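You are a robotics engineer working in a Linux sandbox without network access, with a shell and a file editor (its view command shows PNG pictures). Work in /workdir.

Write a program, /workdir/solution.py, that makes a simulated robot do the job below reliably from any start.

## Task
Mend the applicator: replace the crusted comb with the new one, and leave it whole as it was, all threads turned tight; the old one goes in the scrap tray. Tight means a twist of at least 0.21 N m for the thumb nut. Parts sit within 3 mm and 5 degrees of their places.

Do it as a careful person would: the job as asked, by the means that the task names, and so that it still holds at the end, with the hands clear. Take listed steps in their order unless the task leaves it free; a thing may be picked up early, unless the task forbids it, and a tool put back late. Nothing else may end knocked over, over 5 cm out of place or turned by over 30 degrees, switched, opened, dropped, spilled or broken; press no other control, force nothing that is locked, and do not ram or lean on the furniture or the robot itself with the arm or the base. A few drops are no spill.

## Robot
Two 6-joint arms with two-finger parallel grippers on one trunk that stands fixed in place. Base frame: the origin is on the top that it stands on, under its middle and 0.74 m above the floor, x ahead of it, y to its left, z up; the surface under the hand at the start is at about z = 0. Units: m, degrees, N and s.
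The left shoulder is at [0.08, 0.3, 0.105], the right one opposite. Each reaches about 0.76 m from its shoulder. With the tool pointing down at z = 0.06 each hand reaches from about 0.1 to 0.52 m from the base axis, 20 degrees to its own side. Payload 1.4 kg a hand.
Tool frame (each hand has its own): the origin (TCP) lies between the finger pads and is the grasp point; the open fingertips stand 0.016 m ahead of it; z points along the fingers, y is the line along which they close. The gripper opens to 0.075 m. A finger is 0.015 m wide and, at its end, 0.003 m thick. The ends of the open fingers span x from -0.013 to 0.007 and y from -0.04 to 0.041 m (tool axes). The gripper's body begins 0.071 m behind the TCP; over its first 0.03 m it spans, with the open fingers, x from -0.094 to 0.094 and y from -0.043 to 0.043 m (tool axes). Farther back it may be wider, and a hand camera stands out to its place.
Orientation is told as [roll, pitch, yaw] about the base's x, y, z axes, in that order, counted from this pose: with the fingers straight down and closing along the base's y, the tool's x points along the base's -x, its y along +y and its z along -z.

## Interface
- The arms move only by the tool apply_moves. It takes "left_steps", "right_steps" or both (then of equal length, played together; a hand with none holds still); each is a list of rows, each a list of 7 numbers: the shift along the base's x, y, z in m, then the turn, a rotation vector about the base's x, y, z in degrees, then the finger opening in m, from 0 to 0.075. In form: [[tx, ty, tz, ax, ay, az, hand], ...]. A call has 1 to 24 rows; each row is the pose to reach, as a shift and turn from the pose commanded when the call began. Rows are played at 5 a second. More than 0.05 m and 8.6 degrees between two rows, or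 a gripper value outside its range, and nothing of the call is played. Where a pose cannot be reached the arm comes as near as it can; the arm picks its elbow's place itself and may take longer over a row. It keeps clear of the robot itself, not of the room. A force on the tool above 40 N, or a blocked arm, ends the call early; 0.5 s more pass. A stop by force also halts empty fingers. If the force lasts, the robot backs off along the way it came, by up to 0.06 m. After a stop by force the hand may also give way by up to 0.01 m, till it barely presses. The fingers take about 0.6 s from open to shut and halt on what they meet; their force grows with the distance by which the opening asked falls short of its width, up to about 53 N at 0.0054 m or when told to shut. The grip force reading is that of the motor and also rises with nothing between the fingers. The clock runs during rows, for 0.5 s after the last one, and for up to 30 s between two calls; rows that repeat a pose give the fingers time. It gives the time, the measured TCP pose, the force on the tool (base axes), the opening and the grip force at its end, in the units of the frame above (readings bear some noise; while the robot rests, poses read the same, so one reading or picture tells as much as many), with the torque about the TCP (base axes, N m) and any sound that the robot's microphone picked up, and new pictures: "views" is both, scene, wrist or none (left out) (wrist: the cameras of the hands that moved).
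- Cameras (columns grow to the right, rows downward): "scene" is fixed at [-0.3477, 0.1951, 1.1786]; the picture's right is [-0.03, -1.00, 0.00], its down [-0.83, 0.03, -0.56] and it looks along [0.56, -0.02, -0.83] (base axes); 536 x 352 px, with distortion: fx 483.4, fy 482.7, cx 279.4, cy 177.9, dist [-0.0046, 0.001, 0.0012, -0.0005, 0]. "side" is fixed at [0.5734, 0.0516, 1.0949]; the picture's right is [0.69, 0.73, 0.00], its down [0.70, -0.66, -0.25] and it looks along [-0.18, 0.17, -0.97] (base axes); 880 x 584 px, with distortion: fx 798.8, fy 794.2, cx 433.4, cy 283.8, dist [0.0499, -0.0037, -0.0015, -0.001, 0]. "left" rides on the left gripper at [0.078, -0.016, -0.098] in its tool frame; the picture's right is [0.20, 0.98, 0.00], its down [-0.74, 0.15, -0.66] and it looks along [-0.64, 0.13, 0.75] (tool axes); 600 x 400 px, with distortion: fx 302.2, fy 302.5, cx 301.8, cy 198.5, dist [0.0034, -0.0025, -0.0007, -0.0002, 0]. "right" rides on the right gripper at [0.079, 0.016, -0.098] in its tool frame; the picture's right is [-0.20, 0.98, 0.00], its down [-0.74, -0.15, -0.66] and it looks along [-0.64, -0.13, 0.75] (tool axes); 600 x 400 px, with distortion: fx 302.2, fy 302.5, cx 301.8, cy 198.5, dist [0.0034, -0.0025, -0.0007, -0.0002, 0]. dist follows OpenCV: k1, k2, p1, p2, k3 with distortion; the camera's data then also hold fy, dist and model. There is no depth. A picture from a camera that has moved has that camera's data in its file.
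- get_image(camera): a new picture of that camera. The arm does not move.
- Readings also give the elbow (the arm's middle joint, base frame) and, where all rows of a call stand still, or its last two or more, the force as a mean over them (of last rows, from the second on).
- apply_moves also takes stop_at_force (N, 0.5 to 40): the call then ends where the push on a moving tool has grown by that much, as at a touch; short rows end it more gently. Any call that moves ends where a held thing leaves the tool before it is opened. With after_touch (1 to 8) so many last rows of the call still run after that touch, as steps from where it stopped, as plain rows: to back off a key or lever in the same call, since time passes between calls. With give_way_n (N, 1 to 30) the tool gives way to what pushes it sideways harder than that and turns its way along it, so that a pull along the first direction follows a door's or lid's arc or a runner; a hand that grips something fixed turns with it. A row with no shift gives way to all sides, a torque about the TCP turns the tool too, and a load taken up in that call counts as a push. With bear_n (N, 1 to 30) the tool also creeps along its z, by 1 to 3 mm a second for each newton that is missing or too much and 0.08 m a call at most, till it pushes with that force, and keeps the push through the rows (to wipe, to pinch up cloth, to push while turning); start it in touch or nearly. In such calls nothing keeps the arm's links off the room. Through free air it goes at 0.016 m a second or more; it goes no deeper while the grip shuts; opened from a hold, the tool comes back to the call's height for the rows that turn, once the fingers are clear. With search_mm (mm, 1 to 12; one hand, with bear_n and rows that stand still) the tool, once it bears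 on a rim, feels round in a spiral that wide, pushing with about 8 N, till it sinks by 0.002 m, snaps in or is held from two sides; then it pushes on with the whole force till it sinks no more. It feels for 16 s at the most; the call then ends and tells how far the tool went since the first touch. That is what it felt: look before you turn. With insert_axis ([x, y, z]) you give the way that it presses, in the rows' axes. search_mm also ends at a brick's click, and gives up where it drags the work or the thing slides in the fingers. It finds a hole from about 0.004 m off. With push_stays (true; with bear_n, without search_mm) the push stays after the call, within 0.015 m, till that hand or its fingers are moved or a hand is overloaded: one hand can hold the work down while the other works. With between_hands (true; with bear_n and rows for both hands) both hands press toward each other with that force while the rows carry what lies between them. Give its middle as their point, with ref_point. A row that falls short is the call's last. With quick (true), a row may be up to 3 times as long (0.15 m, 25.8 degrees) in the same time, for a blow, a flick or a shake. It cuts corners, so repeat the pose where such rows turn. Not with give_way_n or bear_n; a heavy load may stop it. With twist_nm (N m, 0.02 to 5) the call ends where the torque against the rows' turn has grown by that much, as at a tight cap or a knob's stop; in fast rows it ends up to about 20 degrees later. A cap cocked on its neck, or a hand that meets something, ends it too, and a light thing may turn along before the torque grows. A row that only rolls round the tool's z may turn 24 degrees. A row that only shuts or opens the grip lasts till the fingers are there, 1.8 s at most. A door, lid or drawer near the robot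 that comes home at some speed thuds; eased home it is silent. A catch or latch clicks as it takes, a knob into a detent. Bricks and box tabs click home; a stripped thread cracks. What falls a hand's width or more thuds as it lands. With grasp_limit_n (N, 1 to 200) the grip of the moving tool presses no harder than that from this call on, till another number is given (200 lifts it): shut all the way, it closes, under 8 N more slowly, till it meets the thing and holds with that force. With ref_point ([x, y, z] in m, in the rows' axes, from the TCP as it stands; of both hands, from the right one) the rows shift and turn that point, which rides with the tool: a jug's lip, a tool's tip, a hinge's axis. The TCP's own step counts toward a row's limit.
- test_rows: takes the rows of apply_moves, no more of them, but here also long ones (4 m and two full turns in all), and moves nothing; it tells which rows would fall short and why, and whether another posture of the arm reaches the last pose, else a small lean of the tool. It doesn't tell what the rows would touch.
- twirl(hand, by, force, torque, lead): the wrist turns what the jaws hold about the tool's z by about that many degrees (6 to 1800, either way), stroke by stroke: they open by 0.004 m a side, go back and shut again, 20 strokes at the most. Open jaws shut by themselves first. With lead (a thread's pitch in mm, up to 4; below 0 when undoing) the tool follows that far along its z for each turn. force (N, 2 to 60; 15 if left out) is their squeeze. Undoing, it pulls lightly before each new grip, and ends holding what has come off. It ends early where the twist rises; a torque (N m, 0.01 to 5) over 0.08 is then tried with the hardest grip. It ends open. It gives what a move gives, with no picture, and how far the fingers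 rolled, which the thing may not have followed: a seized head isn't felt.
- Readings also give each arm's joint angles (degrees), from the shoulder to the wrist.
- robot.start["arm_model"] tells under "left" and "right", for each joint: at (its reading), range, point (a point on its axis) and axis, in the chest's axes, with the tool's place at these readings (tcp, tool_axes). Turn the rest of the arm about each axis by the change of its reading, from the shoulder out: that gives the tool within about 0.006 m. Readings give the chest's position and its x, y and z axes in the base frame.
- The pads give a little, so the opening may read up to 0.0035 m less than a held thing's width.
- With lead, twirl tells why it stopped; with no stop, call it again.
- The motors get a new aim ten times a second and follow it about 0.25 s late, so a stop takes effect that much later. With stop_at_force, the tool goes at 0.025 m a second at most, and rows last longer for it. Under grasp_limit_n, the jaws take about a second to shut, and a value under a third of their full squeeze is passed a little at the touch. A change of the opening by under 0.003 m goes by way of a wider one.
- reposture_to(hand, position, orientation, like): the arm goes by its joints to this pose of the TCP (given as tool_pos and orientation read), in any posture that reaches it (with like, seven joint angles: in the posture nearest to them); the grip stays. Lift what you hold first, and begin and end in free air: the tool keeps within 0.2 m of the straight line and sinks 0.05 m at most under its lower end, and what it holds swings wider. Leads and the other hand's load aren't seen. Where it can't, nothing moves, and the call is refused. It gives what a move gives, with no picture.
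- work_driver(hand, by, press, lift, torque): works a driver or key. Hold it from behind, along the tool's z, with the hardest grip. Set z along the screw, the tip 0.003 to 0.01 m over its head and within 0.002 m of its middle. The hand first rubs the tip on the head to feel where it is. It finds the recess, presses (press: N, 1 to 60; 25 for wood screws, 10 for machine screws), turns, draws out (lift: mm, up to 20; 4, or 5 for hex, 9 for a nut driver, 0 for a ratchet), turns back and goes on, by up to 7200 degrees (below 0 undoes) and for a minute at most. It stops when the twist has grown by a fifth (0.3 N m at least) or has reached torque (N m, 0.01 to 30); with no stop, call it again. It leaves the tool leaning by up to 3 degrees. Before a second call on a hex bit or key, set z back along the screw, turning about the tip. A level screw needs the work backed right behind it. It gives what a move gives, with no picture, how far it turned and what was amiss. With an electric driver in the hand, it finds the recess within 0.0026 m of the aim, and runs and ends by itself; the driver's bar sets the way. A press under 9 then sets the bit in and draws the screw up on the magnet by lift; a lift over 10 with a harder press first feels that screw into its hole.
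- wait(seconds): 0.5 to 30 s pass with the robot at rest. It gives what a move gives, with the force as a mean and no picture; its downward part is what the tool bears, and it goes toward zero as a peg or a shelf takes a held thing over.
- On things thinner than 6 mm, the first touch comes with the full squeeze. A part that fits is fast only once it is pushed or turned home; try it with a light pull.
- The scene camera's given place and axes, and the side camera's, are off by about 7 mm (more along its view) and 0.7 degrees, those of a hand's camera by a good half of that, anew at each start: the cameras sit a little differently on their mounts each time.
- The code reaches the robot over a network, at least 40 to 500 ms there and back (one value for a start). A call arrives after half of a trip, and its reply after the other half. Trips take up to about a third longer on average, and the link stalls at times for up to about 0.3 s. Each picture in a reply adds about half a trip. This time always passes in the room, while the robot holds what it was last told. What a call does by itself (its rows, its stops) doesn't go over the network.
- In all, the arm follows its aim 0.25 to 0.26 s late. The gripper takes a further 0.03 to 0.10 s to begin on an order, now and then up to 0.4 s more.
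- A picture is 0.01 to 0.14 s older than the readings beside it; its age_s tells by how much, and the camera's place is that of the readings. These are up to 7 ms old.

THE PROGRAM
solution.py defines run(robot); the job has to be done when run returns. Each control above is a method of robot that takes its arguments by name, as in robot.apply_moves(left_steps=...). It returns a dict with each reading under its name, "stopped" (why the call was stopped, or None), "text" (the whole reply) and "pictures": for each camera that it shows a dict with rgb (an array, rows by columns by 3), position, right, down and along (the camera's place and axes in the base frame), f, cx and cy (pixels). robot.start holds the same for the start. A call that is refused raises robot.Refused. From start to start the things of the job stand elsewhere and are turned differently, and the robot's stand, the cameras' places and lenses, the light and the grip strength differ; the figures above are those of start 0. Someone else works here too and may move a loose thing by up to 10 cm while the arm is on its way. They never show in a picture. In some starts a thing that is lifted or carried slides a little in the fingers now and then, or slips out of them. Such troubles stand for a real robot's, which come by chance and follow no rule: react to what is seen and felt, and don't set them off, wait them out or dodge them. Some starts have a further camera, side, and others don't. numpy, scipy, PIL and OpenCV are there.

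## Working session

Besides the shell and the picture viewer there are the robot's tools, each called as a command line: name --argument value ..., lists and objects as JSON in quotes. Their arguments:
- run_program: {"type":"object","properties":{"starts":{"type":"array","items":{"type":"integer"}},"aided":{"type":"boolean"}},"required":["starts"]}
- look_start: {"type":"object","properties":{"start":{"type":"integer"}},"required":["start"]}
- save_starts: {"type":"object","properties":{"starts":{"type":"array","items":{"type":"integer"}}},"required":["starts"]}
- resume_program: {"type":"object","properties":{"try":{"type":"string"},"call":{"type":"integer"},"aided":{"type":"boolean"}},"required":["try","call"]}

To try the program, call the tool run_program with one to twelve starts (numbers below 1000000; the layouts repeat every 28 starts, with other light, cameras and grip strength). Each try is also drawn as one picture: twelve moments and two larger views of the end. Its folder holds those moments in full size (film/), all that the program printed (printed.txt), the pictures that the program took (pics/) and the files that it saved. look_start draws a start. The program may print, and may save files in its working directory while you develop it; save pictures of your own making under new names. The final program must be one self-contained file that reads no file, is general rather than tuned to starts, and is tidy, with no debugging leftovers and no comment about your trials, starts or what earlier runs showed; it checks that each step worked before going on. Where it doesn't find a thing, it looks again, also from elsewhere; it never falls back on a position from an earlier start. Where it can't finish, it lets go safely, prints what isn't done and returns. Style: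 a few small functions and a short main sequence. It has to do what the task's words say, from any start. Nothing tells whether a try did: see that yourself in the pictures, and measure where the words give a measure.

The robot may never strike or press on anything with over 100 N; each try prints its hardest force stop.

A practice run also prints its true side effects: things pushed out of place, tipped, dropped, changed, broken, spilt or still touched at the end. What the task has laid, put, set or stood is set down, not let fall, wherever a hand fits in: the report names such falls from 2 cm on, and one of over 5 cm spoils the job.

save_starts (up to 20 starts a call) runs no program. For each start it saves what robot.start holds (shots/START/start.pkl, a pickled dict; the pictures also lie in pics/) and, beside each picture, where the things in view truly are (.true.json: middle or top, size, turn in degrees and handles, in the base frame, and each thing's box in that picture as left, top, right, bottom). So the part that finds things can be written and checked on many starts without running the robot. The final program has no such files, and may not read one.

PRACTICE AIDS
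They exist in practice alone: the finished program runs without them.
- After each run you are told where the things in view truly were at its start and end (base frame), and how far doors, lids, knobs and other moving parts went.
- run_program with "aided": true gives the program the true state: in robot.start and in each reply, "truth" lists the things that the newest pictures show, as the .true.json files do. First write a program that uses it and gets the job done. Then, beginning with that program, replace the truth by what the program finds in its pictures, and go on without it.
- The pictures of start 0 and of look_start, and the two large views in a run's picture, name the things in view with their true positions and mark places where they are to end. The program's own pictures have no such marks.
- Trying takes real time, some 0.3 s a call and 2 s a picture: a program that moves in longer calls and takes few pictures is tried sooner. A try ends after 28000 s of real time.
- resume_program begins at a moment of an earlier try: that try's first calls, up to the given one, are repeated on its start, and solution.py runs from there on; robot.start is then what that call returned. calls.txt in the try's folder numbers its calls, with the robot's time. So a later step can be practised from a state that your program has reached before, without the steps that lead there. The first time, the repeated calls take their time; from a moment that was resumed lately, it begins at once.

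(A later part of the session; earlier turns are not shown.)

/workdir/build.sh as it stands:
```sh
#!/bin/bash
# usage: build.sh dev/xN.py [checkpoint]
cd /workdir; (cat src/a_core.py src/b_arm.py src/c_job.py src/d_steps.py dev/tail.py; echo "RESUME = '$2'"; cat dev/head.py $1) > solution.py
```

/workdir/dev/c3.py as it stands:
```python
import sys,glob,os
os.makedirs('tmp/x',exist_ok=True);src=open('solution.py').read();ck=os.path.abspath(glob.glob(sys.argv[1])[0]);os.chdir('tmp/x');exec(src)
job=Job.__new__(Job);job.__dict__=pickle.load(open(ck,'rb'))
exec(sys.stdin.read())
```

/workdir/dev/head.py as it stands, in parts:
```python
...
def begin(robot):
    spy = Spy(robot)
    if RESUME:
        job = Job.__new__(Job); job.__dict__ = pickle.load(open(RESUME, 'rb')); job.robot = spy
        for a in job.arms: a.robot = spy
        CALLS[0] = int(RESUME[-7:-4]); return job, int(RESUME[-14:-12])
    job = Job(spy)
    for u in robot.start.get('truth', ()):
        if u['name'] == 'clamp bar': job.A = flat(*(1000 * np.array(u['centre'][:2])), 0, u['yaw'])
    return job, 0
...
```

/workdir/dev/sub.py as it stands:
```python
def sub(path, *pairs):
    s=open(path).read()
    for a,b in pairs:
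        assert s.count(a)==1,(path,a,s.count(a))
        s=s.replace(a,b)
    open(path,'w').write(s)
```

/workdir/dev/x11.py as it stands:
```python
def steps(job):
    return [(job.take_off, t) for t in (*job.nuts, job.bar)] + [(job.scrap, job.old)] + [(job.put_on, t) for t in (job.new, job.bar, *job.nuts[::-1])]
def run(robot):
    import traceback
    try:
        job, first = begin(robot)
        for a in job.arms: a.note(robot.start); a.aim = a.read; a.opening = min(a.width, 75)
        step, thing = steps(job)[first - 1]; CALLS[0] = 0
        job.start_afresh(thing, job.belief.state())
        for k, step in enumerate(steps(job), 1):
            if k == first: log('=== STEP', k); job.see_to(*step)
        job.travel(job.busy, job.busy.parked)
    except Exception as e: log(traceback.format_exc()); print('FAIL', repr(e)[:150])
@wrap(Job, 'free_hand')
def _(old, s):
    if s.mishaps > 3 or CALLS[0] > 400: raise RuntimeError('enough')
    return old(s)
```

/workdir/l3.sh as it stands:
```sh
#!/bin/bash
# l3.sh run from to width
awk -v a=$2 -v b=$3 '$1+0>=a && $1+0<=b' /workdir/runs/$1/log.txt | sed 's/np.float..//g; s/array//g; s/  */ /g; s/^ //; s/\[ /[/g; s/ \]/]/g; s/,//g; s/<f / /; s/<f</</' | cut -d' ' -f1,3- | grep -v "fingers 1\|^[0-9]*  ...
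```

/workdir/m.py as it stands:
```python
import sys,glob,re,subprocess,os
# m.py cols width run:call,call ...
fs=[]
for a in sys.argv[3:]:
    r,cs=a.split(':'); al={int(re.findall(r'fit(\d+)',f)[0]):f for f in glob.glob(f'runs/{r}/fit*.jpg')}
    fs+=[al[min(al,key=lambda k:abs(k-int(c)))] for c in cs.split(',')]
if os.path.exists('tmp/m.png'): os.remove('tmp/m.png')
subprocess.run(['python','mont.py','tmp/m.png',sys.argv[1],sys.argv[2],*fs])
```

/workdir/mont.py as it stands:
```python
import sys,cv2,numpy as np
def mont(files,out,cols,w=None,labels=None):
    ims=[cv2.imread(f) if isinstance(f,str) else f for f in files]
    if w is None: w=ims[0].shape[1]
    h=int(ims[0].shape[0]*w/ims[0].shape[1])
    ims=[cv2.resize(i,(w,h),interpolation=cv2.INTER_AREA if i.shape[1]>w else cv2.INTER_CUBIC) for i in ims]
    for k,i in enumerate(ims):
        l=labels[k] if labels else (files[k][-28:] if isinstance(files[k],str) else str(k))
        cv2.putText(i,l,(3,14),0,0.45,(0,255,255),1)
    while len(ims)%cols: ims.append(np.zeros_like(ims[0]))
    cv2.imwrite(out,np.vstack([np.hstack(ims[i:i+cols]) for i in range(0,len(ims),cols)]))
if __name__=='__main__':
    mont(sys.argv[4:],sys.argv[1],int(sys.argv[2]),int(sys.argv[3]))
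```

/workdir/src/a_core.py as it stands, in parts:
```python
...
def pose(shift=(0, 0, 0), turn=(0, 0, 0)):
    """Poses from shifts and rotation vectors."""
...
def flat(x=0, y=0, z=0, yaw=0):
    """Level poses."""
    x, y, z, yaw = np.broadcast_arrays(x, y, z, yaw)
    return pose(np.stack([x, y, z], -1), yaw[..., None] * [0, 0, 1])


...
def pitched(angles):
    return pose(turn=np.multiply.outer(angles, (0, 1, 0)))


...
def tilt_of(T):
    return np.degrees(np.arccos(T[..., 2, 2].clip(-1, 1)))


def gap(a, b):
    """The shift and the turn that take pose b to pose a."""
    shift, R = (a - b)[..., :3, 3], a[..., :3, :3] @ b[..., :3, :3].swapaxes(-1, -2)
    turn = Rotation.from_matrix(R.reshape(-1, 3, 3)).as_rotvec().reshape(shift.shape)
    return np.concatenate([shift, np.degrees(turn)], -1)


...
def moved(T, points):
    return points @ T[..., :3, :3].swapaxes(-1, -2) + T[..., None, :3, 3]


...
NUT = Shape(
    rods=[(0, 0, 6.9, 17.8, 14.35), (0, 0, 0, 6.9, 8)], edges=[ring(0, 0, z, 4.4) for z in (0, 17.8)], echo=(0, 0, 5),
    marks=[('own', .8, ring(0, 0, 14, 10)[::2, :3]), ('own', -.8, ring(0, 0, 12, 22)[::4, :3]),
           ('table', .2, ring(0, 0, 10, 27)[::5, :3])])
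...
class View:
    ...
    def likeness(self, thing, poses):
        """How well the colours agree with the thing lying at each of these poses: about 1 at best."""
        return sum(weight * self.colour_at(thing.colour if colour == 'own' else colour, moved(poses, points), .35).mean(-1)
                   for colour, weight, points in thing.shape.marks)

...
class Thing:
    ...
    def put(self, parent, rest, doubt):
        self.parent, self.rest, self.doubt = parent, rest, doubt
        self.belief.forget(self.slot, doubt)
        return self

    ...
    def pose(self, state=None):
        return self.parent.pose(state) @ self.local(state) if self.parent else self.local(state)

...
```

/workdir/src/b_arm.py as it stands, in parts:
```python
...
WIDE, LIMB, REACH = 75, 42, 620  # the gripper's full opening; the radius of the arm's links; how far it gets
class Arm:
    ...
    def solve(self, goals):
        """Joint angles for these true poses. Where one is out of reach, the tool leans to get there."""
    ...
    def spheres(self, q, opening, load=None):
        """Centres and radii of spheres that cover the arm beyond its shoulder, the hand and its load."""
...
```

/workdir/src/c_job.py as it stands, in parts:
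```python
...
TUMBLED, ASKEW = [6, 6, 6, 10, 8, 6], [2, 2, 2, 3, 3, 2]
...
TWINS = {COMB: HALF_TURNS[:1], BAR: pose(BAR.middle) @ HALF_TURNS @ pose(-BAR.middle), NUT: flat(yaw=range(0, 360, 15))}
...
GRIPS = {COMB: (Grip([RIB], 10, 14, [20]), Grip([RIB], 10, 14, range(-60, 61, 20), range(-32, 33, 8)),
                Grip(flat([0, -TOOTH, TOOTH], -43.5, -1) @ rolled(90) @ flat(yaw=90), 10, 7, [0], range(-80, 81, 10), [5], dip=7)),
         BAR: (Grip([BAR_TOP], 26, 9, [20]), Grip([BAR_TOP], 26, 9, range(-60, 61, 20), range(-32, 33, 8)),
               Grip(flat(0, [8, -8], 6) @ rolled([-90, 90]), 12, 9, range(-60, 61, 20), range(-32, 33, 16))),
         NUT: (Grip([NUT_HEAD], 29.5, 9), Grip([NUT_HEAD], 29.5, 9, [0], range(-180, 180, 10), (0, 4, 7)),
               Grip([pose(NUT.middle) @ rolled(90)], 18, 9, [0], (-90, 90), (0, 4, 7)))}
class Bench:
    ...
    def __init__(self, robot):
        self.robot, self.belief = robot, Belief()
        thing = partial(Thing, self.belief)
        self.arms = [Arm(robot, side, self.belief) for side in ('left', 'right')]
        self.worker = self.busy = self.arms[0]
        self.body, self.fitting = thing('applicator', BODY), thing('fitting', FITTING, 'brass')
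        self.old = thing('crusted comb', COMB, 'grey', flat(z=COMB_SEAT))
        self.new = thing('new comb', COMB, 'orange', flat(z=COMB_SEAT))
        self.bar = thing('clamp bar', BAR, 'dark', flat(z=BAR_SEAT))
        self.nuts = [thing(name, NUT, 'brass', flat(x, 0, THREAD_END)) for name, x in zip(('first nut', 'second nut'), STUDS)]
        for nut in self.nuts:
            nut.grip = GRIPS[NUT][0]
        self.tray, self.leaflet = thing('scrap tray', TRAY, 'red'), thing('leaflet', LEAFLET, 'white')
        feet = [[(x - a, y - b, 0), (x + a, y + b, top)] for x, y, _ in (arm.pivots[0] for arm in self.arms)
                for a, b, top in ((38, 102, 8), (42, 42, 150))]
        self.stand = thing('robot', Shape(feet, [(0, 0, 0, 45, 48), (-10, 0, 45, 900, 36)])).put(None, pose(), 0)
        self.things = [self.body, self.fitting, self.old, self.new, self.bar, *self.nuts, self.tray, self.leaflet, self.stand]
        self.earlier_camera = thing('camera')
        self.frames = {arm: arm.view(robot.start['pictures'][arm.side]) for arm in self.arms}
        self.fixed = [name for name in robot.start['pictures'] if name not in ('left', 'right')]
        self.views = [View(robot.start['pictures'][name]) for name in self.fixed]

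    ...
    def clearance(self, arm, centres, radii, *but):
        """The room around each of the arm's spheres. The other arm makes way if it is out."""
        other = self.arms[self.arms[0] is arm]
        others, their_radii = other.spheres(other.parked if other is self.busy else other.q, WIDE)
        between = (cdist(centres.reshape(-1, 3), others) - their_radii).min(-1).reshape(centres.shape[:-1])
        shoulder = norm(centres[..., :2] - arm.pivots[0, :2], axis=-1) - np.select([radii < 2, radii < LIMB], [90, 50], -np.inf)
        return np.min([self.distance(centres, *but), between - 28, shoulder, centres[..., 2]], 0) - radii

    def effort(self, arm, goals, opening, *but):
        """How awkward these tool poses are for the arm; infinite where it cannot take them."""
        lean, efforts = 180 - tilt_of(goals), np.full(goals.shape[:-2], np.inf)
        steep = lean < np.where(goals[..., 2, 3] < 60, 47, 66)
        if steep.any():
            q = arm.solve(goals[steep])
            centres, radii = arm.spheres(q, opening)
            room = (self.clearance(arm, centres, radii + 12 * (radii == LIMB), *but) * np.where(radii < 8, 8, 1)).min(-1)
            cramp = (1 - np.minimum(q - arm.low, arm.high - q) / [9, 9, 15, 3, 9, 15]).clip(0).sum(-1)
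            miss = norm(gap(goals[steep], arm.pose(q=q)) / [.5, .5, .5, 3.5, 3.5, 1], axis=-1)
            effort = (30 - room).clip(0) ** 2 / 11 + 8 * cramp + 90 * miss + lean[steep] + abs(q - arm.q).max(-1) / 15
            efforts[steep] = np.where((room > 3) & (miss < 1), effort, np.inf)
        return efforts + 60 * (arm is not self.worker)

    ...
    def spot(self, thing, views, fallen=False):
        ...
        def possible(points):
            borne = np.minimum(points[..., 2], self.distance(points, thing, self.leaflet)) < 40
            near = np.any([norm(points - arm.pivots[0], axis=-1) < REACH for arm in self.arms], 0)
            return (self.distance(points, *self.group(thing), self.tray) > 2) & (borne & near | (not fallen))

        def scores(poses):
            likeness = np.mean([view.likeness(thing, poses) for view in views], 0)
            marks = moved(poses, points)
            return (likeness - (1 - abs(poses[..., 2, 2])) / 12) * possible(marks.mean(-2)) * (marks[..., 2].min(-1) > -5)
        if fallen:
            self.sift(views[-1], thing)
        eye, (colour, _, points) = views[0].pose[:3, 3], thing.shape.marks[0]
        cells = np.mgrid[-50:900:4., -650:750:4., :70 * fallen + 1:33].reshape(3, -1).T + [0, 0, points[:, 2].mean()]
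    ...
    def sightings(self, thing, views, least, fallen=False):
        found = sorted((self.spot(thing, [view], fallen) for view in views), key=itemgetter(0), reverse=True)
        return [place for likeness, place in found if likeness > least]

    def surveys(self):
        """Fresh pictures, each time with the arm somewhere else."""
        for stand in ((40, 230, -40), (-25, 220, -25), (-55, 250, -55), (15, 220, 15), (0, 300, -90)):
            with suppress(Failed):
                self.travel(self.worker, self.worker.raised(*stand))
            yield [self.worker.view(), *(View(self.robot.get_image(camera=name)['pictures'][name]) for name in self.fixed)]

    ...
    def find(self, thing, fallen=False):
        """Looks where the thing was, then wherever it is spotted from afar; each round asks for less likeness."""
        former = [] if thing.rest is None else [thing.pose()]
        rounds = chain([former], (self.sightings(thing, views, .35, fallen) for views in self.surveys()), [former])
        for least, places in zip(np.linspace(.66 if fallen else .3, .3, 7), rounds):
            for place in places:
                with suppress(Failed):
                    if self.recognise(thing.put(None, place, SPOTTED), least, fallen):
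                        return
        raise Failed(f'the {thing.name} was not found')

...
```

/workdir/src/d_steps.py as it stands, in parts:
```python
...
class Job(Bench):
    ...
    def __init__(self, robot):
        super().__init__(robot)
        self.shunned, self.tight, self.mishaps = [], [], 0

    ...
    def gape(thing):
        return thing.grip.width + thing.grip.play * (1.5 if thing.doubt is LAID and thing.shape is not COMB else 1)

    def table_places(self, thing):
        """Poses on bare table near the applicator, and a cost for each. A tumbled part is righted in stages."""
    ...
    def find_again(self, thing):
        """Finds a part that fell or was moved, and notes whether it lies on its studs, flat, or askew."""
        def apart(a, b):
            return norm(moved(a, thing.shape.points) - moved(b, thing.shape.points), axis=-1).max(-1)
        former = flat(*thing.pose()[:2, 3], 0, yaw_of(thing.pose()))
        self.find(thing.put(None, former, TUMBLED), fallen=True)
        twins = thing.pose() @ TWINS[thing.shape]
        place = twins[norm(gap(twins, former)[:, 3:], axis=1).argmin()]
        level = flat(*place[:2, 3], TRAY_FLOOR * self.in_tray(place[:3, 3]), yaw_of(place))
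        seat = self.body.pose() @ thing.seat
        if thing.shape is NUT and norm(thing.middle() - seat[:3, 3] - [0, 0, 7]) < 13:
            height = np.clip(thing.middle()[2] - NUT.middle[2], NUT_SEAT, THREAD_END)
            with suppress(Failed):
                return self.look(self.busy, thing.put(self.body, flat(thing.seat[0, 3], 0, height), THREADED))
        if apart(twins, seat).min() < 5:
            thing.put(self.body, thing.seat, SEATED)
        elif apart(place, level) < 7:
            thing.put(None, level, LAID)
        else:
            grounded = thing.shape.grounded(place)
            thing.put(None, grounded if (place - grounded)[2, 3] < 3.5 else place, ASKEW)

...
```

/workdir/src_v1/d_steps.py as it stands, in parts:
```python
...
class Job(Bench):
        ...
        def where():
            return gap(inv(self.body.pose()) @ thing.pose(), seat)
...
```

```bash
cd /workdir; ./l3.sh 033_start117 0 240 150 | grep -v "press<\|SPOT"
```

```text
105 FIND_AGAIN ('clamp bar' ([519.8 -457.6 15.7]) 'tilt' (71.0) 2 [])
105 === STEP 6
109 r travel<reach_for 14 at [511.6 -467.7 80.9] err [-0.5 1.6 2.2 -0.4 -0.1 0.4] F [-3.0 2.4 -1.3] Mz 0.03 w 21.1 0.1 j [73.9 64.1 -24.] {'stops so f
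110 fit clamp bar 1 n 154 merit 53 share 0.65 change [1.2 -1.4 -1. 9.2 0. -3.] local [519.8 -463.4 13.8 0.1 -115.1 -136.8] off [0.1 -0.1 0. -1.3 1.5 1
112 fit clamp bar 1 n 172 merit 33 share 0.46 change [-0.6 -0.4 -0.6 3.9 -0.1 0.5] local [519.9 -463.8 13.9 -1.7 -120.1 -133.9] off [0.1 -0.1 0.1 -1.4
119 fit clamp bar 1 n 98 merit 21 share 0.48 change [0. -0.2 -0.2 7.4 -0.2 -3.3] local [519.8 -463.9 13.9 -0.2 -128.5 -124.7] off [0.1 -0.1 0.1 -1.4 1
126 r grip<take 1 at [515.3 -449.7 41.7] err [-13.4 5. 24.4 1.5 1.5 -0.] F [-5.3 2.5 7.9] Mz 0.03 w 0.0 44.3 j [49.9 83. -21.] {'stops so far': '2 the
126 !! FAILED take the fingers missed the clamp bar
148 FIND_AGAIN ('clamp bar' ([332.3 135.2 73.7]) 'tilt' (80.0) 2 [])
152 l travel<reach_for 5 at [327.8 77.1 138.3] err [-1.1 2.4 -0.5 0.5 0. 0.1] F [-2.3 3.9 -1.5] Mz 0.08 w 20.5 0.1 j [74.7 96.7 -40.5] {'stops so far'
153 fit clamp bar 1 n 60 merit 34 share 0.74 change [-0.4 1.1 0.6 -2.8 0.4 0.3] local [327.5 134.7 72.3 59.6 61.2 77.3] off [0.2 0.1 0.3 -0. 1. 1.] 0.
155 fit clamp bar 1 n 78 merit 36 share 0.69 change [-1. 0.7 2.4 -4. 1.3 -0.8] local [328.6 133.9 70.1 56.9 58.1 80.5] off [0.2 0.1 0.5 -0.2 1. 0.9] 0
158 fit clamp bar 1 n 71 merit 29 share 0.64 change [-0.4 2.1 1. -5. 1.3 -0.9] local [331. 133.7 69.8 53.5 54.3 83.9] off [0.2 0.1 0.4 -0.1 1. 1.] 0.2
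162 l grip<take 1 at [333.5 73.2 83.8] err [-2.4 0. -0.1 -0.1 0.4 -0.3] F [0.2 -1.3 0.0] Mz -0.07 w 11.8 57.9 j [55.2 107.9 -36.2] {'stops so far': '2
163 l slide<take 5 at [332.5 71.1 113.3] err [-1. -2.1 -4.8 -0.6 0.2 0.3] F [0.5 0.0 -4.6] Mz 0.03 w 11.8 58.0 j [61.6 107.5 -35.7] {'stops so far': '
164 fit clamp bar 1 n 45 merit 16 share 0.49 change [0. -0.6 -0.2 1.4 -0.1 0.6] local [59.8 -4.6 16.4 -0.4 128.3 -126.] off [0.2 0.1 0.4 -0.1 1. 1.] 0
165 l travel<set_down 11 at [202.2 31.7 69.] err [-2. -3.5 -2.6 -1.5 0.2 0.2] F [1.5 4.8 -3.0] Mz -0.05 w 11.8 58.4 j [60.6 124.2 6.] {'stops so far':
166 fit clamp bar 1 n 45 merit 27 share 0.74 change [0. -0.2 -0.3 0.8 -0.1 -0.2] local [59.8 -4.7 16.1 -0. 129.3 -125.1] off [0.2 0.1 0.4 -0.1 1. 1.] 
167 l slide<set_down 7 at [201.5 32.3 25.6] err [-2.6 -2.7 2.4 -0.8 0.4 0.2] F [-0.5 -0.3 0.0] Mz 0.08 w 11.8 57.8 j [52.2 125. 6.3] {'stops so far': 
168 l grip<release<set_down 1 at [200.5 33.2 25.4] err [-3.6 -1.8 2.2 -0.5 0.7 0.2] F [-0.6 0.2 -0.4] Mz 0.01 w 26.0 0.4 j [52.5 124.7 6.3] {'stops so
169 l release<set_down 5 at [190.3 29.8 71.6] err [2.2 0.1 0.4 0.2 -0.9 -0.] F [0.6 0.9 -0.7] Mz -0.05 w 26.0 0.0 j [64. 125.4 9.1] {'stops so far': '
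178 FIND_AGAIN ('clamp bar' ([179.2 90.3 5.9]) 'tilt' (0.0) 0.2 [])
182 l travel<reach_for 12 at [171.9 111.3 70.9] err [-2.4 1.6 0.8 0.1 -0.6 -0.5] F [-0.5 1.9 1.3] Mz -0.06 w 40.0 0.0 j [62.8 89.4 -14.8] {'stops so f
183 fit clamp bar 1 n 192 merit 117 share 0.80 change [0.9 1. -1.6 -0. 0.2 -0.3] local [179.8 91.1 0. 0. -0. 104.7] off [0.2 0.1 0.4 -0.1 1. 1.] 0.3s
186 fit clamp bar 1 n 193 merit 116 share 0.79 change [0.9 0.7 -0.6 -0.1 0.2 -0.1] local [180.2 91.9 0.1 0. -0.1 104.8] off [0.2 0.1 0.4 -0.1 1. 1.] 0
189 fit clamp bar 1 n 182 merit 99 share 0.75 change [0.2 -0.4 -0.2 -0.2 0.1 0.] local [179.7 92. 0.1 0. -0.2 104.8] off [0.2 0.1 0.4 -0.1 1. 1.] 0.3s
191 l grip<take 1 at [174.3 112.4 19.8] err [-0.3 1.1 -0.3 -0.1 0.1 0.1] F [0.9 -1.2 1.3] Mz 0.0 w 25.6 58.3 j [51.6 89.1 -14.7] {'stops so far': '2 t
192 l slide<take 6 at [174.5 112.8 60.7] err [0.2 0.3 -4.1 0.2 0.1 0.] F [0.3 0.7 -0.9] Mz -0.01 w 0.0 44.5 j [61.6 89.1 -14.8] {'stops so far': '2 th
193 !! FAILED take the clamp bar is not in the hand
206 FIND_AGAIN ('clamp bar' ([182.7 93.7 5.9]) 'tilt' (0.0) 0.2 [])
210 l travel<reach_for 11 at [177.6 114.6 69.2] err [0.1 1.7 -0.8 -0. 0. 0.7] F [-1.8 2.5 -1.7] Mz 0.05 w 39.6 0.1 j [63.1 88.7 -15.4] {'stops so far'
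211 fit clamp bar 1 n 192 merit 111 share 0.77 change [-0.1 -1.6 -1.8 0.1 -0.1 -0.3] local [181.6 93.1 0.1 -0.1 0.1 105.4] off [0.2 0. 0.3 0. 1. 1.] 0
213 fit clamp bar 1 n 195 merit 121 share 0.81 change [0.2 -0.7 -0.1 -0.1 0.2 0.3] local [180.9 93. 0.1 -0. -0. 105.] off [0.2 0. 0.3 0. 1. 1.] 0.3s
215 fit clamp bar 1 n 182 merit 103 share 0.77 change [0.6 -0.2 -0.1 -0.1 0.1 -0.] local [180.5 93.5 0.1 -0. -0.1 105.] off [0.2 0. 0.3 0. 1. 1.] 0.3s
217 l grip<take 1 at [176.4 113.4 19.5] err [1.1 0.6 -0.6 -0.3 -0.1 0.4] F [0.7 0.8 0.9] Mz 0.01 w 25.6 58.6 j [51.5 88.8 -15.3] {'stops so far': '2 t
218 l slide<take 6 at [176.1 114.2 59.1] err [-0.3 0.7 -5.4 0.5 0.3 -0.] F [0.0 -0.4 -3.3] Mz 0.0 w 25.6 58.0 j [61.6 88.8 -15.4] {'stops so far': '2 
219 fit clamp bar 1 n 107 merit 74 share 0.84 change [0.1 1.1 0.2 -0.3 -0. 0.1] local [-20.1 -0.2 19.7 -0.4 -0.5 -179.5] off [0.2 0. 0.3 0. 1. 1.] 0.2
220 l travel<lower_on_studs 23 at [287. 178.5 113.9] err [-2. 1.1 -3.7 0.9 0.9 -0.1] F [4.4 -1.0 0.3] Mz -0.04 w 25.6 57.8 j [74.1 89.4 108.2] {'stops
221 fit clamp bar 1 n 108 merit 72 share 0.82 change [-0.5 0.3 0.8 -0.5 -0.3 0.] local [-20.6 0. 20.4 0.1 -1.3 -179.5] off [0.2 0. 0.3 0. 1. 1.] 0.1s
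226 fit clamp bar 1 n 108 merit 71 share 0.81 change [-0.5 0.1 0.5 -0.3 -0.2 -0.] local [-21.1 0.2 21. 0.3 -1.8 -179.5] off [0.2 0. 0.3 0. 1. 1.1] 0.2
227 l slide<lower_on_studs 1 at [321.5 176.8 114.3] err [1.6 0.1 1.3 -0.2 0.1 0.2] F [1.2 -1.7 -0.7] Mz 0.0 w 25.6 58.6 j [71.1 88.4 106.3] {'stops so
229 fit clamp bar 1 n 108 merit 71 share 0.81 change [0.1 -0. -0.1 -0.2 0. -0.] local [-20.9 0.2 20.9 0.3 -2. -179.5] off [0.2 0. 0.3 0. 1. 1.1] 0.2s
231 fit clamp bar 1 n 94 merit 64 share 0.82 change [0.3 -0.1 -0.5 -0.1 0.1 -0.1] local [-20.6 0.1 20.4 0.1 -2.2 -179.6] off [0.2 0. 0.3 0. 1. 1.] 0.2
232 l grip<release<put_on 1 at [319.6 178.5 80.9] err [-0.5 0.5 4.9 -0.3 0.2 -0.2] F [-0.4 0.8 0.5] Mz 0.01 w 35.2 0.0 j [63.3 88.4 105.8] {'stops so 
233 l release<put_on 5 at [321.9 178.2 132.3] err [2.7 -0.6 1.4 -0.4 -0.9 0.] F [-0.3 0.5 -1.3] Mz -0.04 w 35.2 0.1 j [74. 88.2 105.7] {'stops so far'
235 l travel<inspect<put_on 14 at [323.7 197.3 139.3] err [3.8 -0.4 4.4 -0.9 0.9 0.2] F [-4.8 1.9 -2.6] Mz 0.05 w 75.0 0.0 j [80.7 87.5 6.3] {'stops s
238 l travel<run<<module> 10 at [240.2 444. 233.6] err [3.8 -2.4 3.5 -0.3 1. -0.1] F [2.1 1.5 3.1] Mz 0.04 w 75.0 0.1 j [87.6 93.1 -67.2] {'stops so f
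```

View /workdir/runs/033_start117/film.png

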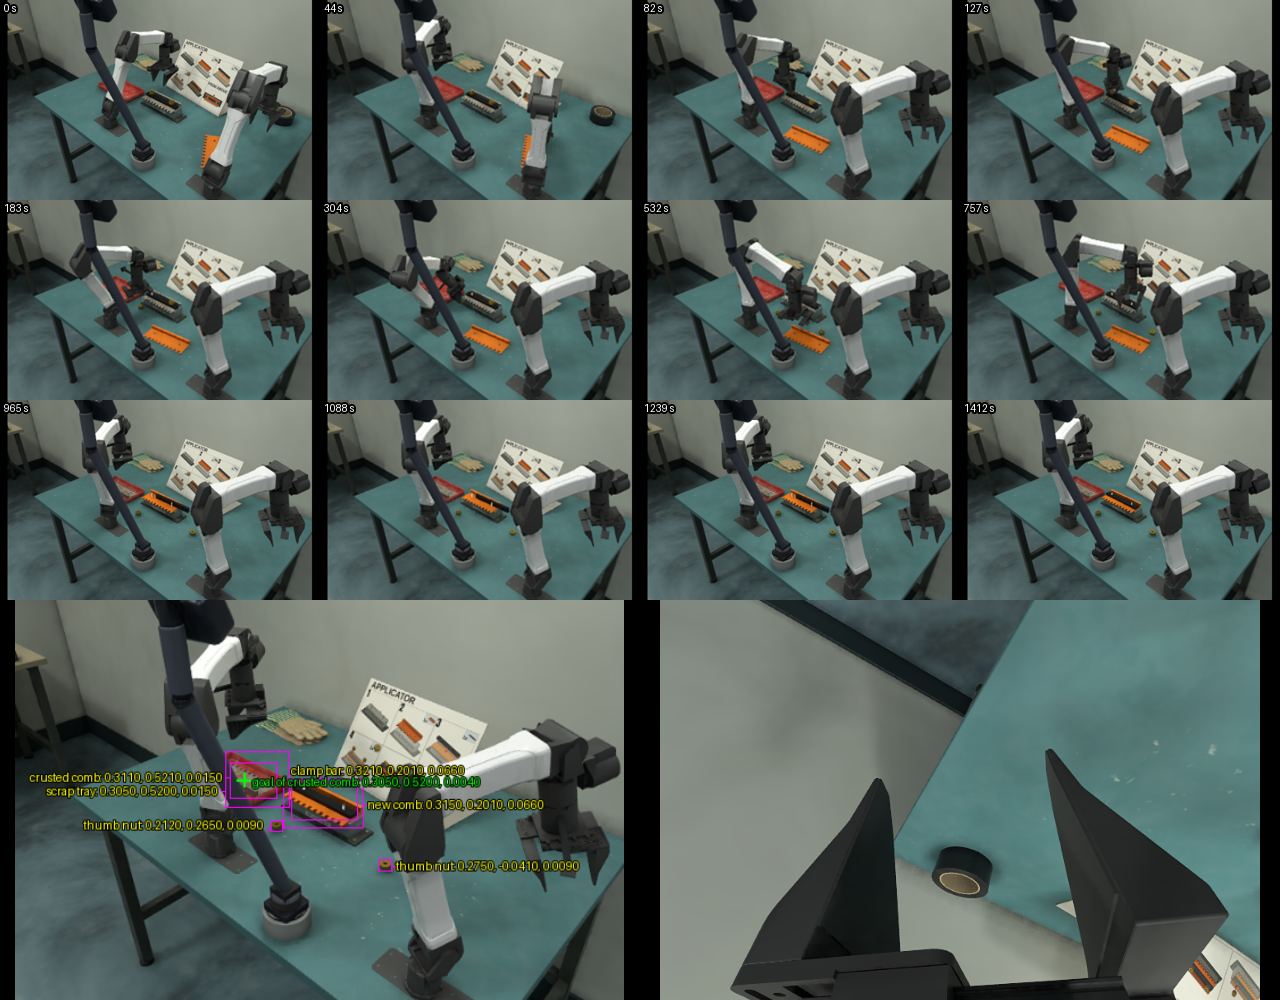

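```bash
cd /workdir; grep -n -i "force\b\|FAILED\|SPOT" runs/033_start117/log.txt | grep -v "stops so far': '2" | sed 's/np.float..//g; s/array//g; s/  */ /g' | awk '$1+0<330' | cut -d: -f2- | cut -c1-110 | head -70; python m.py 3 420 033_start117:105,110,148
```

```text
 3 958 SPOT ('clamp bar', 1, (0.49), ([337. , 58.8, 34.3, -18.1, -50.5, 77. ]))
 7 964 SPOT ('clamp bar', 1, (0.62), ([ 350.2, 375.9, 26.5, -1.4, -144.3, -106.6]))
 7 964 SPOT ('clamp bar', 1, (0.51), ([ 492.9, -487.4, 17.2, -25.2, 29.3, -164. ]))
 7 964 SPOT ('clamp bar', 1, (0.65), ([384.5, 551.3, 41.4, 70.1, -68.1, -70.1]))
 11 976 SPOT ('clamp bar', 1, (0.76), ([389.1, 546.2, 26.9, 58.6, -58.2, -75.8]))
 14 985 SPOT ('clamp bar', 2, (0.5), ([398.7, 510.6, 62.9, 58. , -57.5, -76.4]))
 18 994 SPOT ('clamp bar', 2, (0.51), ([389.1, 506.4, 15.5, 86.8, -81.9, -61. ]))
 22 1006 SPOT ('clamp bar', 1, (0.41), ([ 318.9, 333.2, 57.6, -8.7, -1. , -166.5]))
 26 1014 SPOT ('clamp bar', 1, (0.54), ([ 426.3, -476.5, 3.6, -10.1, -18. , -178.3]))
 29 1018 SPOT ('clamp bar', 2, (0.49), ([ 548.4, -474. , -12.2, 0.2, 4.5, -178.1]))
 32 1023 SPOT ('clamp bar', 2, (0.41), ([ 544.3, -556.7, 4.5, -16.4, 25.5, -82.1]))
 37 1032 SPOT ('clamp bar', 1, (0.74), ([383.3, 70.5, 10.3, 15.8, 15.8, 92.2]))
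 37 1032 SPOT ('clamp bar', 1, (0.5), ([ 450.3, -499.7, 30.1, -29.4, -3.8, -165.3]))
 37 1032 SPOT ('clamp bar', 1, (0.72), ([224.3, 577.5, 35.3, -86.9, 69. , -73.9]))
 40 1040 SPOT ('clamp bar', 1, (0.6), ([ 642.6, -273.7, 19.5, 12. , -6.1, 135.9]))
 44 1049 SPOT ('clamp bar', 2, (0.54), ([ 649.3, -289.3, 7.7, 12.9, 3. , -42.3]))
 47 1056 SPOT ('clamp bar', 2, (0.5), ([ 640.6, -320.7, 32. , 21.8, -9.7, 138.8]))
 52 1070 SPOT ('clamp bar', 1, (0.67), ([226.9, 607.3, 49.4, 67.2, 82.9, 55.4]))
 55 1074 SPOT ('clamp bar', 2, (0.65), ([227.8, 613.5, 55.9, 59.8, 86.2, 50.6]))
 59 1084 SPOT ('clamp bar', 2, (0.35), ([223.6, 487.4, 28.8, 86.3, 69.4, 72.7]))
 63 1091 SPOT ('clamp bar', 1, (0.57), ([ 401.1, -463.7, -6.1, 7.9, -1.8, -0.4]))
 67 1101 SPOT ('clamp bar', 2, (0.42), ([ 517.3, -461.1, -1.3, 10.8, -4.4, -1.6]))
 70 1108 SPOT ('clamp bar', 2, (0.47), ([ 526.6, -464.7, 5.8, -0.2, -5.5, -0. ]))
 75 1116 SPOT ('clamp bar', 1, (0.73), ([397.4, 79.2, 0. , -16.9, 17.5, -85.6]))
 75 1116 SPOT ('clamp bar', 1, (0.59), ([ 495.3, -484.2, 26.4, -32.5, 8.9, -166.5]))
 75 1116 SPOT ('clamp bar', 1, (0.7), ([226.7, 465.3, 49.7, 70.8, 77.3, 62.6]))
 78 1126 SPOT ('clamp bar', 1, (0.48), ([ 279.1, 346.4, 24.2, -2.6, -62.9, -165. ]))
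 81 1134 SPOT ('clamp bar', 2, (0.37), ([276.6, 323.9, 43.5, -39.3, 3.6, 7.9]))
 85 1144 SPOT ('clamp bar', 2, (0.35), ([274.1, 320.4, 46.4, 159.9, 15.5, -13.8]))
 88 1149 SPOT ('clamp bar', 1, (0.8), ([229.8, 496.9, 62.2, 81.3, 72.8, 70. ]))
 91 1157 SPOT ('clamp bar', 2, (0.55), ([223.8, 468.5, 17.5, -70.5, 77.3, -61.3]))
 94 1165 SPOT ('clamp bar', 2, (0.45), ([207.4, 491.7, 51.9, 51.8, 52. , 78.2]))
 99 1178 SPOT ('clamp bar', 1, (0.59), ([ 387.1, -464.6, 24. , 24.2, 15.9, 175.2]))
102 1183 SPOT ('clamp bar', 2, (0.54), ([ 484.3, -470.7, 8.2, 9.4, -4.7, -179. ]))
105 1188 SPOT ('clamp bar', 2, (0.51), ([ 519.8, -475.4, 0.3, 0.8, -5.3, -176.9]))
126 1219 !! FAILED take the fingers missed the clamp bar
126 1219 !! FAILED put_on the fingers missed the clamp bar
131 1227 SPOT ('clamp bar', 1, (0.52), ([ 273.1, -465. , 26.5, -22. , -9.6, 3.6]))
134 1231 SPOT ('clamp bar', 2, (0.39), ([ 263.2, -464. , 5.4, -12.7, -7.8, -0.6]))
139 1238 SPOT ('clamp bar', 1, (0.75), ([ 311.5, 381.7, 49.7, -27.5, -132.2, -96.4]))
139 1238 SPOT ('clamp bar', 1, (0.56), ([ 501. , -481.9, 23.9, -27.2, -2.5, -168.7]))
139 1238 SPOT ('clamp bar', 1, (0.65), ([336.8, 127.9, 100.7, 67.6, -33.6, -91.7]))
142 1246 SPOT ('clamp bar', 1, (0.59), ([351.4, 67.7, 9.5, 38.2, 32.2, 92.5]))
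145 1253 SPOT ('clamp bar', 2, (0.56), ([326.5, 131.6, 68.1, 42.1, 34.2, 90.6]))
148 1261 SPOT ('clamp bar', 2, (0.64), ([328.3, 132.2, 74.4, 26.1, 27.1, 89.5]))
172 1298 SPOT ('clamp bar', 1, (1.0), ([182.5, 91.1, 9.4, 0.5, -0.2, 104. ]))
175 1305 SPOT ('clamp bar', 2, (0.99), ([177.3, 90.4, 5.5, 15.7, 21.7, 102.5]))
178 1314 SPOT ('clamp bar', 2, (0.99), ([179.6, 90.3, 6.4, -0.1, 1.2, -75. ]))
193 1334 !! FAILED take the clamp bar is not in the hand
193 1334 !! FAILED put_on the clamp bar is not in the hand
198 1341 SPOT ('clamp bar', 1, (1.0), ([182.4, 95.5, 5.4, -0.4, -0.2, -75.4]))
202 1350 SPOT ('clamp bar', 2, (1.0), ([183.7, 93.7, 5.8, -0.3, -0.7, -75.1]))
206 1360 SPOT ('clamp bar', 2, (0.99), ([182.3, 92.7, 5. , -0.9, 0.2, -74.1]))
```

View /workdir/tmp/m.png

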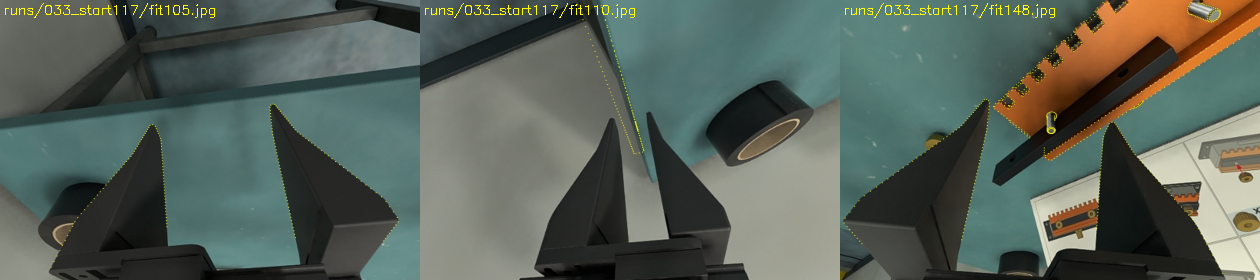

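```bash
cd /workdir; python - <<'E'
exec(open('dev/sub.py').read())
sub('src/c_job.py',
('''            marks = moved(poses, points)
            return (likeness - (1 - abs(poses[..., 2, 2])) / 12) * possible(marks.mean(-2)) * (marks[..., 2].min(-1) > -5)
''','''            marks = moved(poses, points)
            strayed = fallen * (norm(marks.mean(-2) - self.lost_at, axis=-1) - 150).clip(0, 450)
            likeness -= strayed / 1500 + (1 - abs(poses[..., 2, 2])) / 12
            return likeness * possible(marks.mean(-2)) * (marks[..., 2].min(-1) > -5)
'''),
('''        """Looks where the thing was, then wherever it is spotted from afar; each round asks for less likeness."""
        former = [] if thing.rest is None else [thing.pose()]
        rounds = chain([former], (self.sightings(thing, views, .35, fallen) for views in self.surveys()), [former])
        for least, places in zip(np.linspace(.66 if fallen else .3, .3, 7), rounds):
            for place in places:
''','''        """Looks where the thing was, then also wherever it is spotted from afar; each round asks for less likeness."""
        former = [] if thing.rest is None else [thing.pose()]
        rounds = chain([[]], (self.sightings(thing, views, .3, fallen) for views in self.surveys()))
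        for least, places in zip(np.linspace(.66 if fallen else .3, .3, 6), rounds):
            for place in places + former:
'''),
("        self.earlier_camera = thing('camera')\n","        self.earlier_camera, self.lost_at = thing('camera'), np.zeros(3)\n"))
sub('src/d_steps.py',
('''        self.find(thing.put(None, former, TUMBLED), fallen=True)
''','''        self.lost_at = former[:3, 3]
        self.find(thing.put(None, former, TUMBLED), fallen=True)
'''))
sub('dev/head.py',("job.robot = spy\n","job.robot = spy; job.lost_at = np.zeros(3)\n"))
E
./build.sh dev/x11.py $(ls $PWD/runs/029_start120/ck01*)
```

```text
(no output)
```

resume_program --try "029_start120" --call 62

```text
start 120: the program ran to its end; ended at 310 s after 61 calls; force stops 0; side effects: none; picture: runs/034_start120/film.png
truly, at the start (base frame, m): new comb middle [0.231, 0.019, 0.011], turned -22.0 degrees; clamp bar middle [0.27, 0.25, 0.066], turned -90.0 degrees; thumb nut middle [0.27, 0.32, 0.081], turned -90.0 degrees; thumb nut middle [0.27, 0.18, 0.081], turned -90.0 degrees; crusted comb middle [0.264, 0.25, 0.066], turned -90.0 degrees; comb scrap top [0.255, 0.57, 0.004], turned -90.0 degrees; applicator leaflet middle [0.564, 0.244, 0.133], turned -95.0 degrees; duct tape middle [0.62, -0.25, 0.024], turned -90.0 degrees; scrap tray middle [0.255, 0.57, 0.015], turned -90.0 degrees
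truly, at the end (base frame, m): new comb middle [0.231, 0.019, 0.011], turned -22.0 degrees; clamp bar middle [0.27, 0.25, 0.066], turned -90.0 degrees; thumb nut middle [0.452, 0.222, 0.015], turned 161.0 degrees; thumb nut middle [0.27, 0.18, 0.081], turned -90.0 degrees; crusted comb middle [0.264, 0.25, 0.066], turned -90.0 degrees; comb scrap top [0.255, 0.57, 0.004], turned -90.0 degrees; applicator leaflet middle [0.564, 0.244, 0.133], turned -95.0 degrees; duct tape middle [0.62, -0.25, 0.024], turned -90.0 degrees; scrap tray middle [0.255, 0.57, 0.015], turned -90.0 degrees
FAIL RuntimeError('enough')
```

```bash
cd /workdir; ./l3.sh 034_start120 0 400 130 | grep -v "press<\|SPOT" | head -60
```

```text
21 FIND_AGAIN ('first nut' ([447.2 220.2 14.4]) 'tilt' (91.0) 2 [])
21 === STEP 1
34 FIND_AGAIN ('first nut' ([446.8 220.9 14.4]) 'tilt' (91.0) 2 [])
48 FIND_AGAIN ('first nut' ([447.3 221.7 14.4]) 'tilt' (90.0) 2 [])
61 FIND_AGAIN ('first nut' ([447.  221.5 14.3]) 'tilt' (90.0) 2 [])
61 Traceback (most recent call last):
```

```bash
cd /workdir; python m.py 3 420 034_start120:21,34,48; python dev/c3.py 'runs/029_start120/ck01*' <<'E'
print(gap(job.leaflet.pose(),pose()), moved(inv(job.leaflet.pose()),np.array([[447,221,14.]])))
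E
```

```text
[561.  238.3   0.   -0.   -0.  -96. ] [[  29.2 -111.6   14. ]]
```

View /workdir/tmp/m.png

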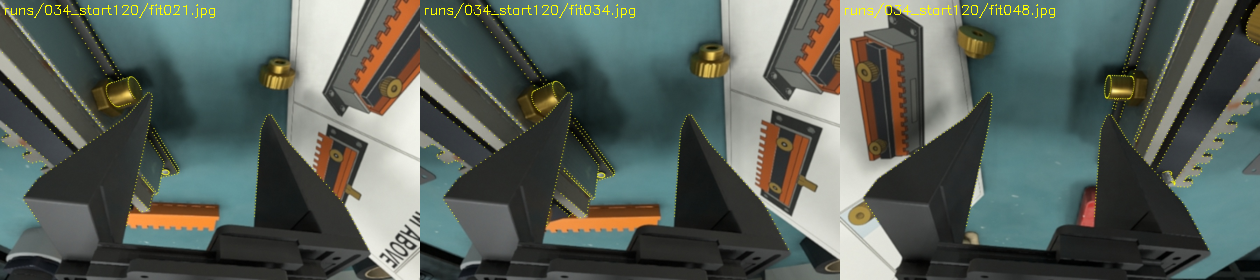

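```bash
cd /workdir; python dev/c3.py 'runs/029_start120/ck01*' <<'E'
job.lost_at=np.zeros(3);arm=job.worker;nut=job.nuts[0]
T=flat(447,221,14.35,-96)@pitched(90)@pose(-NUT.middle);nut.put(None,T,ASKEW)
places,costs=job.table_places(nut);print(len(places))
for g in GRIPS[NUT][1:]:
    nut.grip=g;goals=nut.pose()@TWINS[NUT][:,None]@g.tools
    e=job.effort(arm,goals,job.gape(nut),nut);print(np.isfinite(e).sum(),e.min())
    G=goals.reshape(-1,4,4);G=G[tilt_of(G)>133];q=arm.solve(G);c,r=arm.spheres(q,job.gape(nut));room=job.clearance(arm,c,r+12*(r==LIMB),nut)*np.where(r<8,8,1)
    for k in np.argsort(-room.min(1))[:4]:print('  ',room[k].min().round(1),room[k].argmin(),r[room[k].argmin()],c[k,room[k].argmin()],(180-tilt_of(G[k])).round(),gap(G[k],arm.pose(q=q[k])))
    for j in np.argsort(e.min(0))[:4]:print(j,e[:,j].min(),(costs+job.effort(arm,places@g.tools[j],job.gape(nut),nut)).min())
E
```

```text
1050
0 inf
   -14.0 24 2.5 [430.7 216.1   0.8] 45.0 [ 0. -0. -0. -0. -0.  0.]
   -14.0 24 2.5 [430.7 216.1   0.8] 45.0 [ 0. -0. -0. -0. -0.  0.]
   -14.0 14 2.5 [431.3 222.    0.8] 45.0 [ 0. -0. -0. -0. -0. -0.]
   -14.0 14 2.5 [431.3 222.    0.8] 45.0 [ 0. -0. -0. -0. -0. -0.]
0 inf inf
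1 inf inf
2 inf inf
3 inf inf
4 76.72967767754648
   5.0 8 30.0 [480.8 175.2 141.6] 15.0 [-0.  0. -0. -0. -0. -0.]
   5.0 8 30.0 [480.8 175.2 141.6] 15.0 [-0.  0. -0. -0. -0. -0.]
   3.8 8 30.0 [481.5 175.1 138.8] 15.0 [-0.  0. -0. -0. -0. -0.]
   3.8 8 30.0 [481.5 175.1 138.7] 15.0 [-0.  0. -0. -0. -0. -0.]
5 76.72967767754648 287.6322571065207
11 76.79325047966452 287.9101227187483
3 82.3275230876306 287.931231686189
9 82.38300685098272 287.91012272831887
```

```bash
cd /workdir; python - <<'E'
exec(open('dev/sub.py').read())
sub('src/c_job.py',
('''        """How awkward these tool poses are for the arm; infinite where it cannot take them."""''',
'''        """How awkward these tool poses are; infinite where the arm cannot take them. Mishaps narrow the margin."""'''),
("np.where((room > 3) & (miss < 1), effort, np.inf)","np.where((room > max(3 - 3 * self.mishaps, -6)) & (miss < 1), effort, np.inf)"),
("        self.earlier_camera, self.lost_at = thing('camera'), np.zeros(3)\n","        self.earlier_camera, self.lost_at, self.mishaps = thing('camera'), np.zeros(3), 0\n"))
sub('src/d_steps.py',("self.shunned, self.tight, self.mishaps = [], [], 0","self.shunned, self.tight = [], []"))
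sub('dev/x11.py',("s.mishaps > 3","s.mishaps > 4"))
E
./build.sh dev/x11.py $(ls $PWD/runs/029_start120/ck01*)
```

```text
(no output)
```

resume_program --try "029_start120" --call 62

```text
start 120: the program ran to its end; ended at 349 s after 92 calls; force stops 0; side effects: none; picture: runs/035_start120/film.png
truly, at the start (base frame, m): new comb middle [0.231, 0.019, 0.011], turned -22.0 degrees; clamp bar middle [0.27, 0.25, 0.066], turned -90.0 degrees; thumb nut middle [0.27, 0.32, 0.081], turned -90.0 degrees; thumb nut middle [0.27, 0.18, 0.081], turned -90.0 degrees; crusted comb middle [0.264, 0.25, 0.066], turned -90.0 degrees; comb scrap top [0.255, 0.57, 0.004], turned -90.0 degrees; applicator leaflet middle [0.564, 0.244, 0.133], turned -95.0 degrees; duct tape middle [0.62, -0.25, 0.024], turned -90.0 degrees; scrap tray middle [0.255, 0.57, 0.015], turned -90.0 degrees
truly, at the end (base frame, m): new comb middle [0.231, 0.019, 0.011], turned -22.0 degrees; clamp bar middle [0.27, 0.25, 0.066], turned -90.0 degrees; thumb nut middle [0.406, 0.414, 0.009], turned 49.0 degrees; thumb nut middle [0.27, 0.18, 0.081], turned -90.0 degrees; crusted comb middle [0.264, 0.25, 0.066], turned -90.0 degrees; comb scrap top [0.255, 0.57, 0.004], turned -90.0 degrees; duct tape middle [0.62, -0.25, 0.024], turned -90.0 degrees; scrap tray middle [0.255, 0.57, 0.015], turned -90.0 degrees; applicator leaflet middle [0.566, 0.244, 0.133], turned -95.0 degrees
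```

```bash
cd /workdir; ./l3.sh 035_start120 0 400 130 | grep -v "press<\|SPOT" | head -60; ./build.sh dev/x11.py $(ls $PWD/runs/029_start114/ck02*)
```

```text
26 FIND_AGAIN ('first nut' ([447.1 222.2 14.4]) 'tilt' (90.0) 2 [])
26 === STEP 1
30 l travel<reach_for 14 at [435.4 224.2 79.2] err [-0.6 -1.3 1.6 0.3 0. -0.4] F [-2.5 0.4 1.1] Mz -0.09 w 27.4 0.0 j [52.5 86.8 -
31 fit first nut 1 n 127 merit 48 share 0.57 change [-2.4 -0.4 -0.7 -1.8 -0. -0.5] local [450.7 230.3 15.5 88.3 46.4 -67.3] off [0
34 fit first nut 1 n 128 merit 39 share 0.49 change [-1.6 -0.3 1. -2. 0. -0.1] local [451.9 229.6 15.2 89.7 47.8 -65.8] off [0.2 -
41 fit first nut 1 n 122 merit 38 share 0.50 change [1.2 -0.1 -0.9 3. -0.1 1.4] local [450.8 229.9 15.6 88.7 45.1 -68.7] off [0.2 
44 l grip<take 1 at [443.3 221.7 30.8] err [-0.2 -0.8 1.1 -0.1 -0.1 -0.] F [-1.2 0.1 0.9] Mz 0.03 w 17.5 54.1 j [42.3 87.5 -9.2] 
45 l slide<take 6 at [439.1 222.3 66.] err [-4.4 0.6 -9.5 0.3 1.6 -0.1] F [0.1 -0.3 -2.6] Mz 0.02 w 17.4 53.6 j [51.9 87.5 -9.2] 
46 fit first nut 1 n 56 merit 28 share 0.52 change [0.1 -0.7 0.6 0.5 0. -0.] local [0.6 9.1 16.6 -68.9 69.1 69.6] off [0.2 -0.3 -1
47 l travel<set_down 8 at [375.6 303. 70.3] err [-1.6 -2.7 -5.4 0.1 0.7 0.1] F [6.3 -1.1 0.2] Mz 0.06 w 17.4 54.5 j [67. 88.4 -70.
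48 fit first nut 1 n 55 merit 35 share 0.60 change [0.1 -0. -0.2 0.4 0. -0.2] local [0.7 9.1 16.4 -68.5 69. 69.6] off [0.2 -0.3 -1
49 l slide<set_down 7 at [374.4 302.6 31.2] err [-2.5 -3.1 3.6 0.2 0.5 -0.1] F [4.1 -0.8 4.1] Mz -0.04 w 17.4 54.1 j [57.7 88.6 -7
50 l grip<release<set_down 1 at [373.4 303.4 27.9] err [-3.5 -2.3 0.3 0.4 0.6 -0.1] F [-1.0 0.0 -0.1] Mz -0.01 w 31.5 0.1 j [56.9 
51 l release<set_down 5 at [370.7 301.9 72.] err [-2.8 -1.3 -5.8 0.3 1.2 -0.2] F [-0.2 0.3 -3.0] Mz -0.05 w 31.5 0.1 j [67.8 89. -
61 FIND_AGAIN ('first nut' ([372.  307.4 14.4]) 'tilt' (91.0) 2 [])
65 l travel<reach_for 8 at [366.5 304.8 69.8] err [-1.9 -1.6 -2.5 -0.7 0.2 0.2] F [2.5 -0.6 1.3] Mz 0.08 w 39.0 0.0 j [67.6 87.9 1
66 fit first nut 1 n 120 merit 65 share 0.67 change [0.5 0.6 -1.8 -0. 0. 0.7] local [380.1 310.1 16.2 108.8 -14.4 -100.6] off [0.2
70 fit first nut 1 n 117 merit 59 share 0.66 change [0.7 0. -0.9 0. -0.4 0.] local [379.4 310. 17. 109.2 -14.5 -100.3] off [0.2 -0
72 fit first nut 1 n 106 merit 50 share 0.59 change [0.2 0.1 -0. 0. 2.3 -1.3] local [379.2 310.1 17. 106.5 -12.8 -101.1] off [0.2 
74 l grip<take 1 at [367.8 307.1 23.] err [0.4 0.5 -2.3 0.2 -0.2 -0.4] F [-1.9 0.6 0.1] Mz 0.02 w 28.6 53.6 j [59.4 88.4 10.2] 
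75 l slide<take 6 at [368.7 307.2 60.7] err [0.7 0.1 -7.2 -0.1 0.7 -0.] F [-0.9 -0.1 -1.7] Mz 0.03 w 28.6 54.3 j [68.3 88.4 10.2] 
76 fit first nut 1 n 70 merit 33 share 0.55 change [0.2 0. 0.4 0. 0.5 0.3] local [-11.7 -0.2 6.1 -109.5 -29.4 110.9] off [0.2 -0.3
77 l travel<set_down 17 at [402.6 422.8 57.8] err [-0.5 -0.7 -5.4 -0.7 0.7 -0.1] F [-0.1 1.1 -0.6] Mz 0.07 w 28.6 54.0 j [41.6 131
78 fit first nut 1 n 69 merit 34 share 0.58 change [-0.3 -0. 0.4 -0. 0.3 -0.] local [-12. -0.3 6.5 -109.2 -29.3 111.1] off [0.2 -0
79 l slide<set_down 7 at [402.7 422.9 26.3] err [-0.2 -0.6 10.6 0. 0.2 -0.3] F [-2.6 -1.6 10.2] Mz -0.45 w 28.6 53.8 j [33.9 131.9
80 l grip<release<set_down 1 at [402. 423.6 27.2] err [-0.9 0. 11.4 0.1 0.7 -0.4] F [-1.8 -1.1 9.6] Mz -0.52 w 42.7 0.0 j [34.3 13
81 l release<set_down 5 at [400.2 408.1 66.8] err [0.5 -0.4 -4.2 -0.2 0. -0.3] F [4.0 -0.3 0.1] Mz 0.06 w 43.3 0.1 j [45.4 132. -9
91 FIND_AGAIN ('first nut' ([398.7 413.9 8.9]) 'tilt' (0.0) 0.2 [])
92 l travel<run<<module> 9 at [225.4 448.2 228.9] err [2. -1.6 -2.9 0.1 -0.3 -0.1] F [3.3 0.0 3.6] Mz 0.04 w 74.8 0.0 j [85. 92.6 
```

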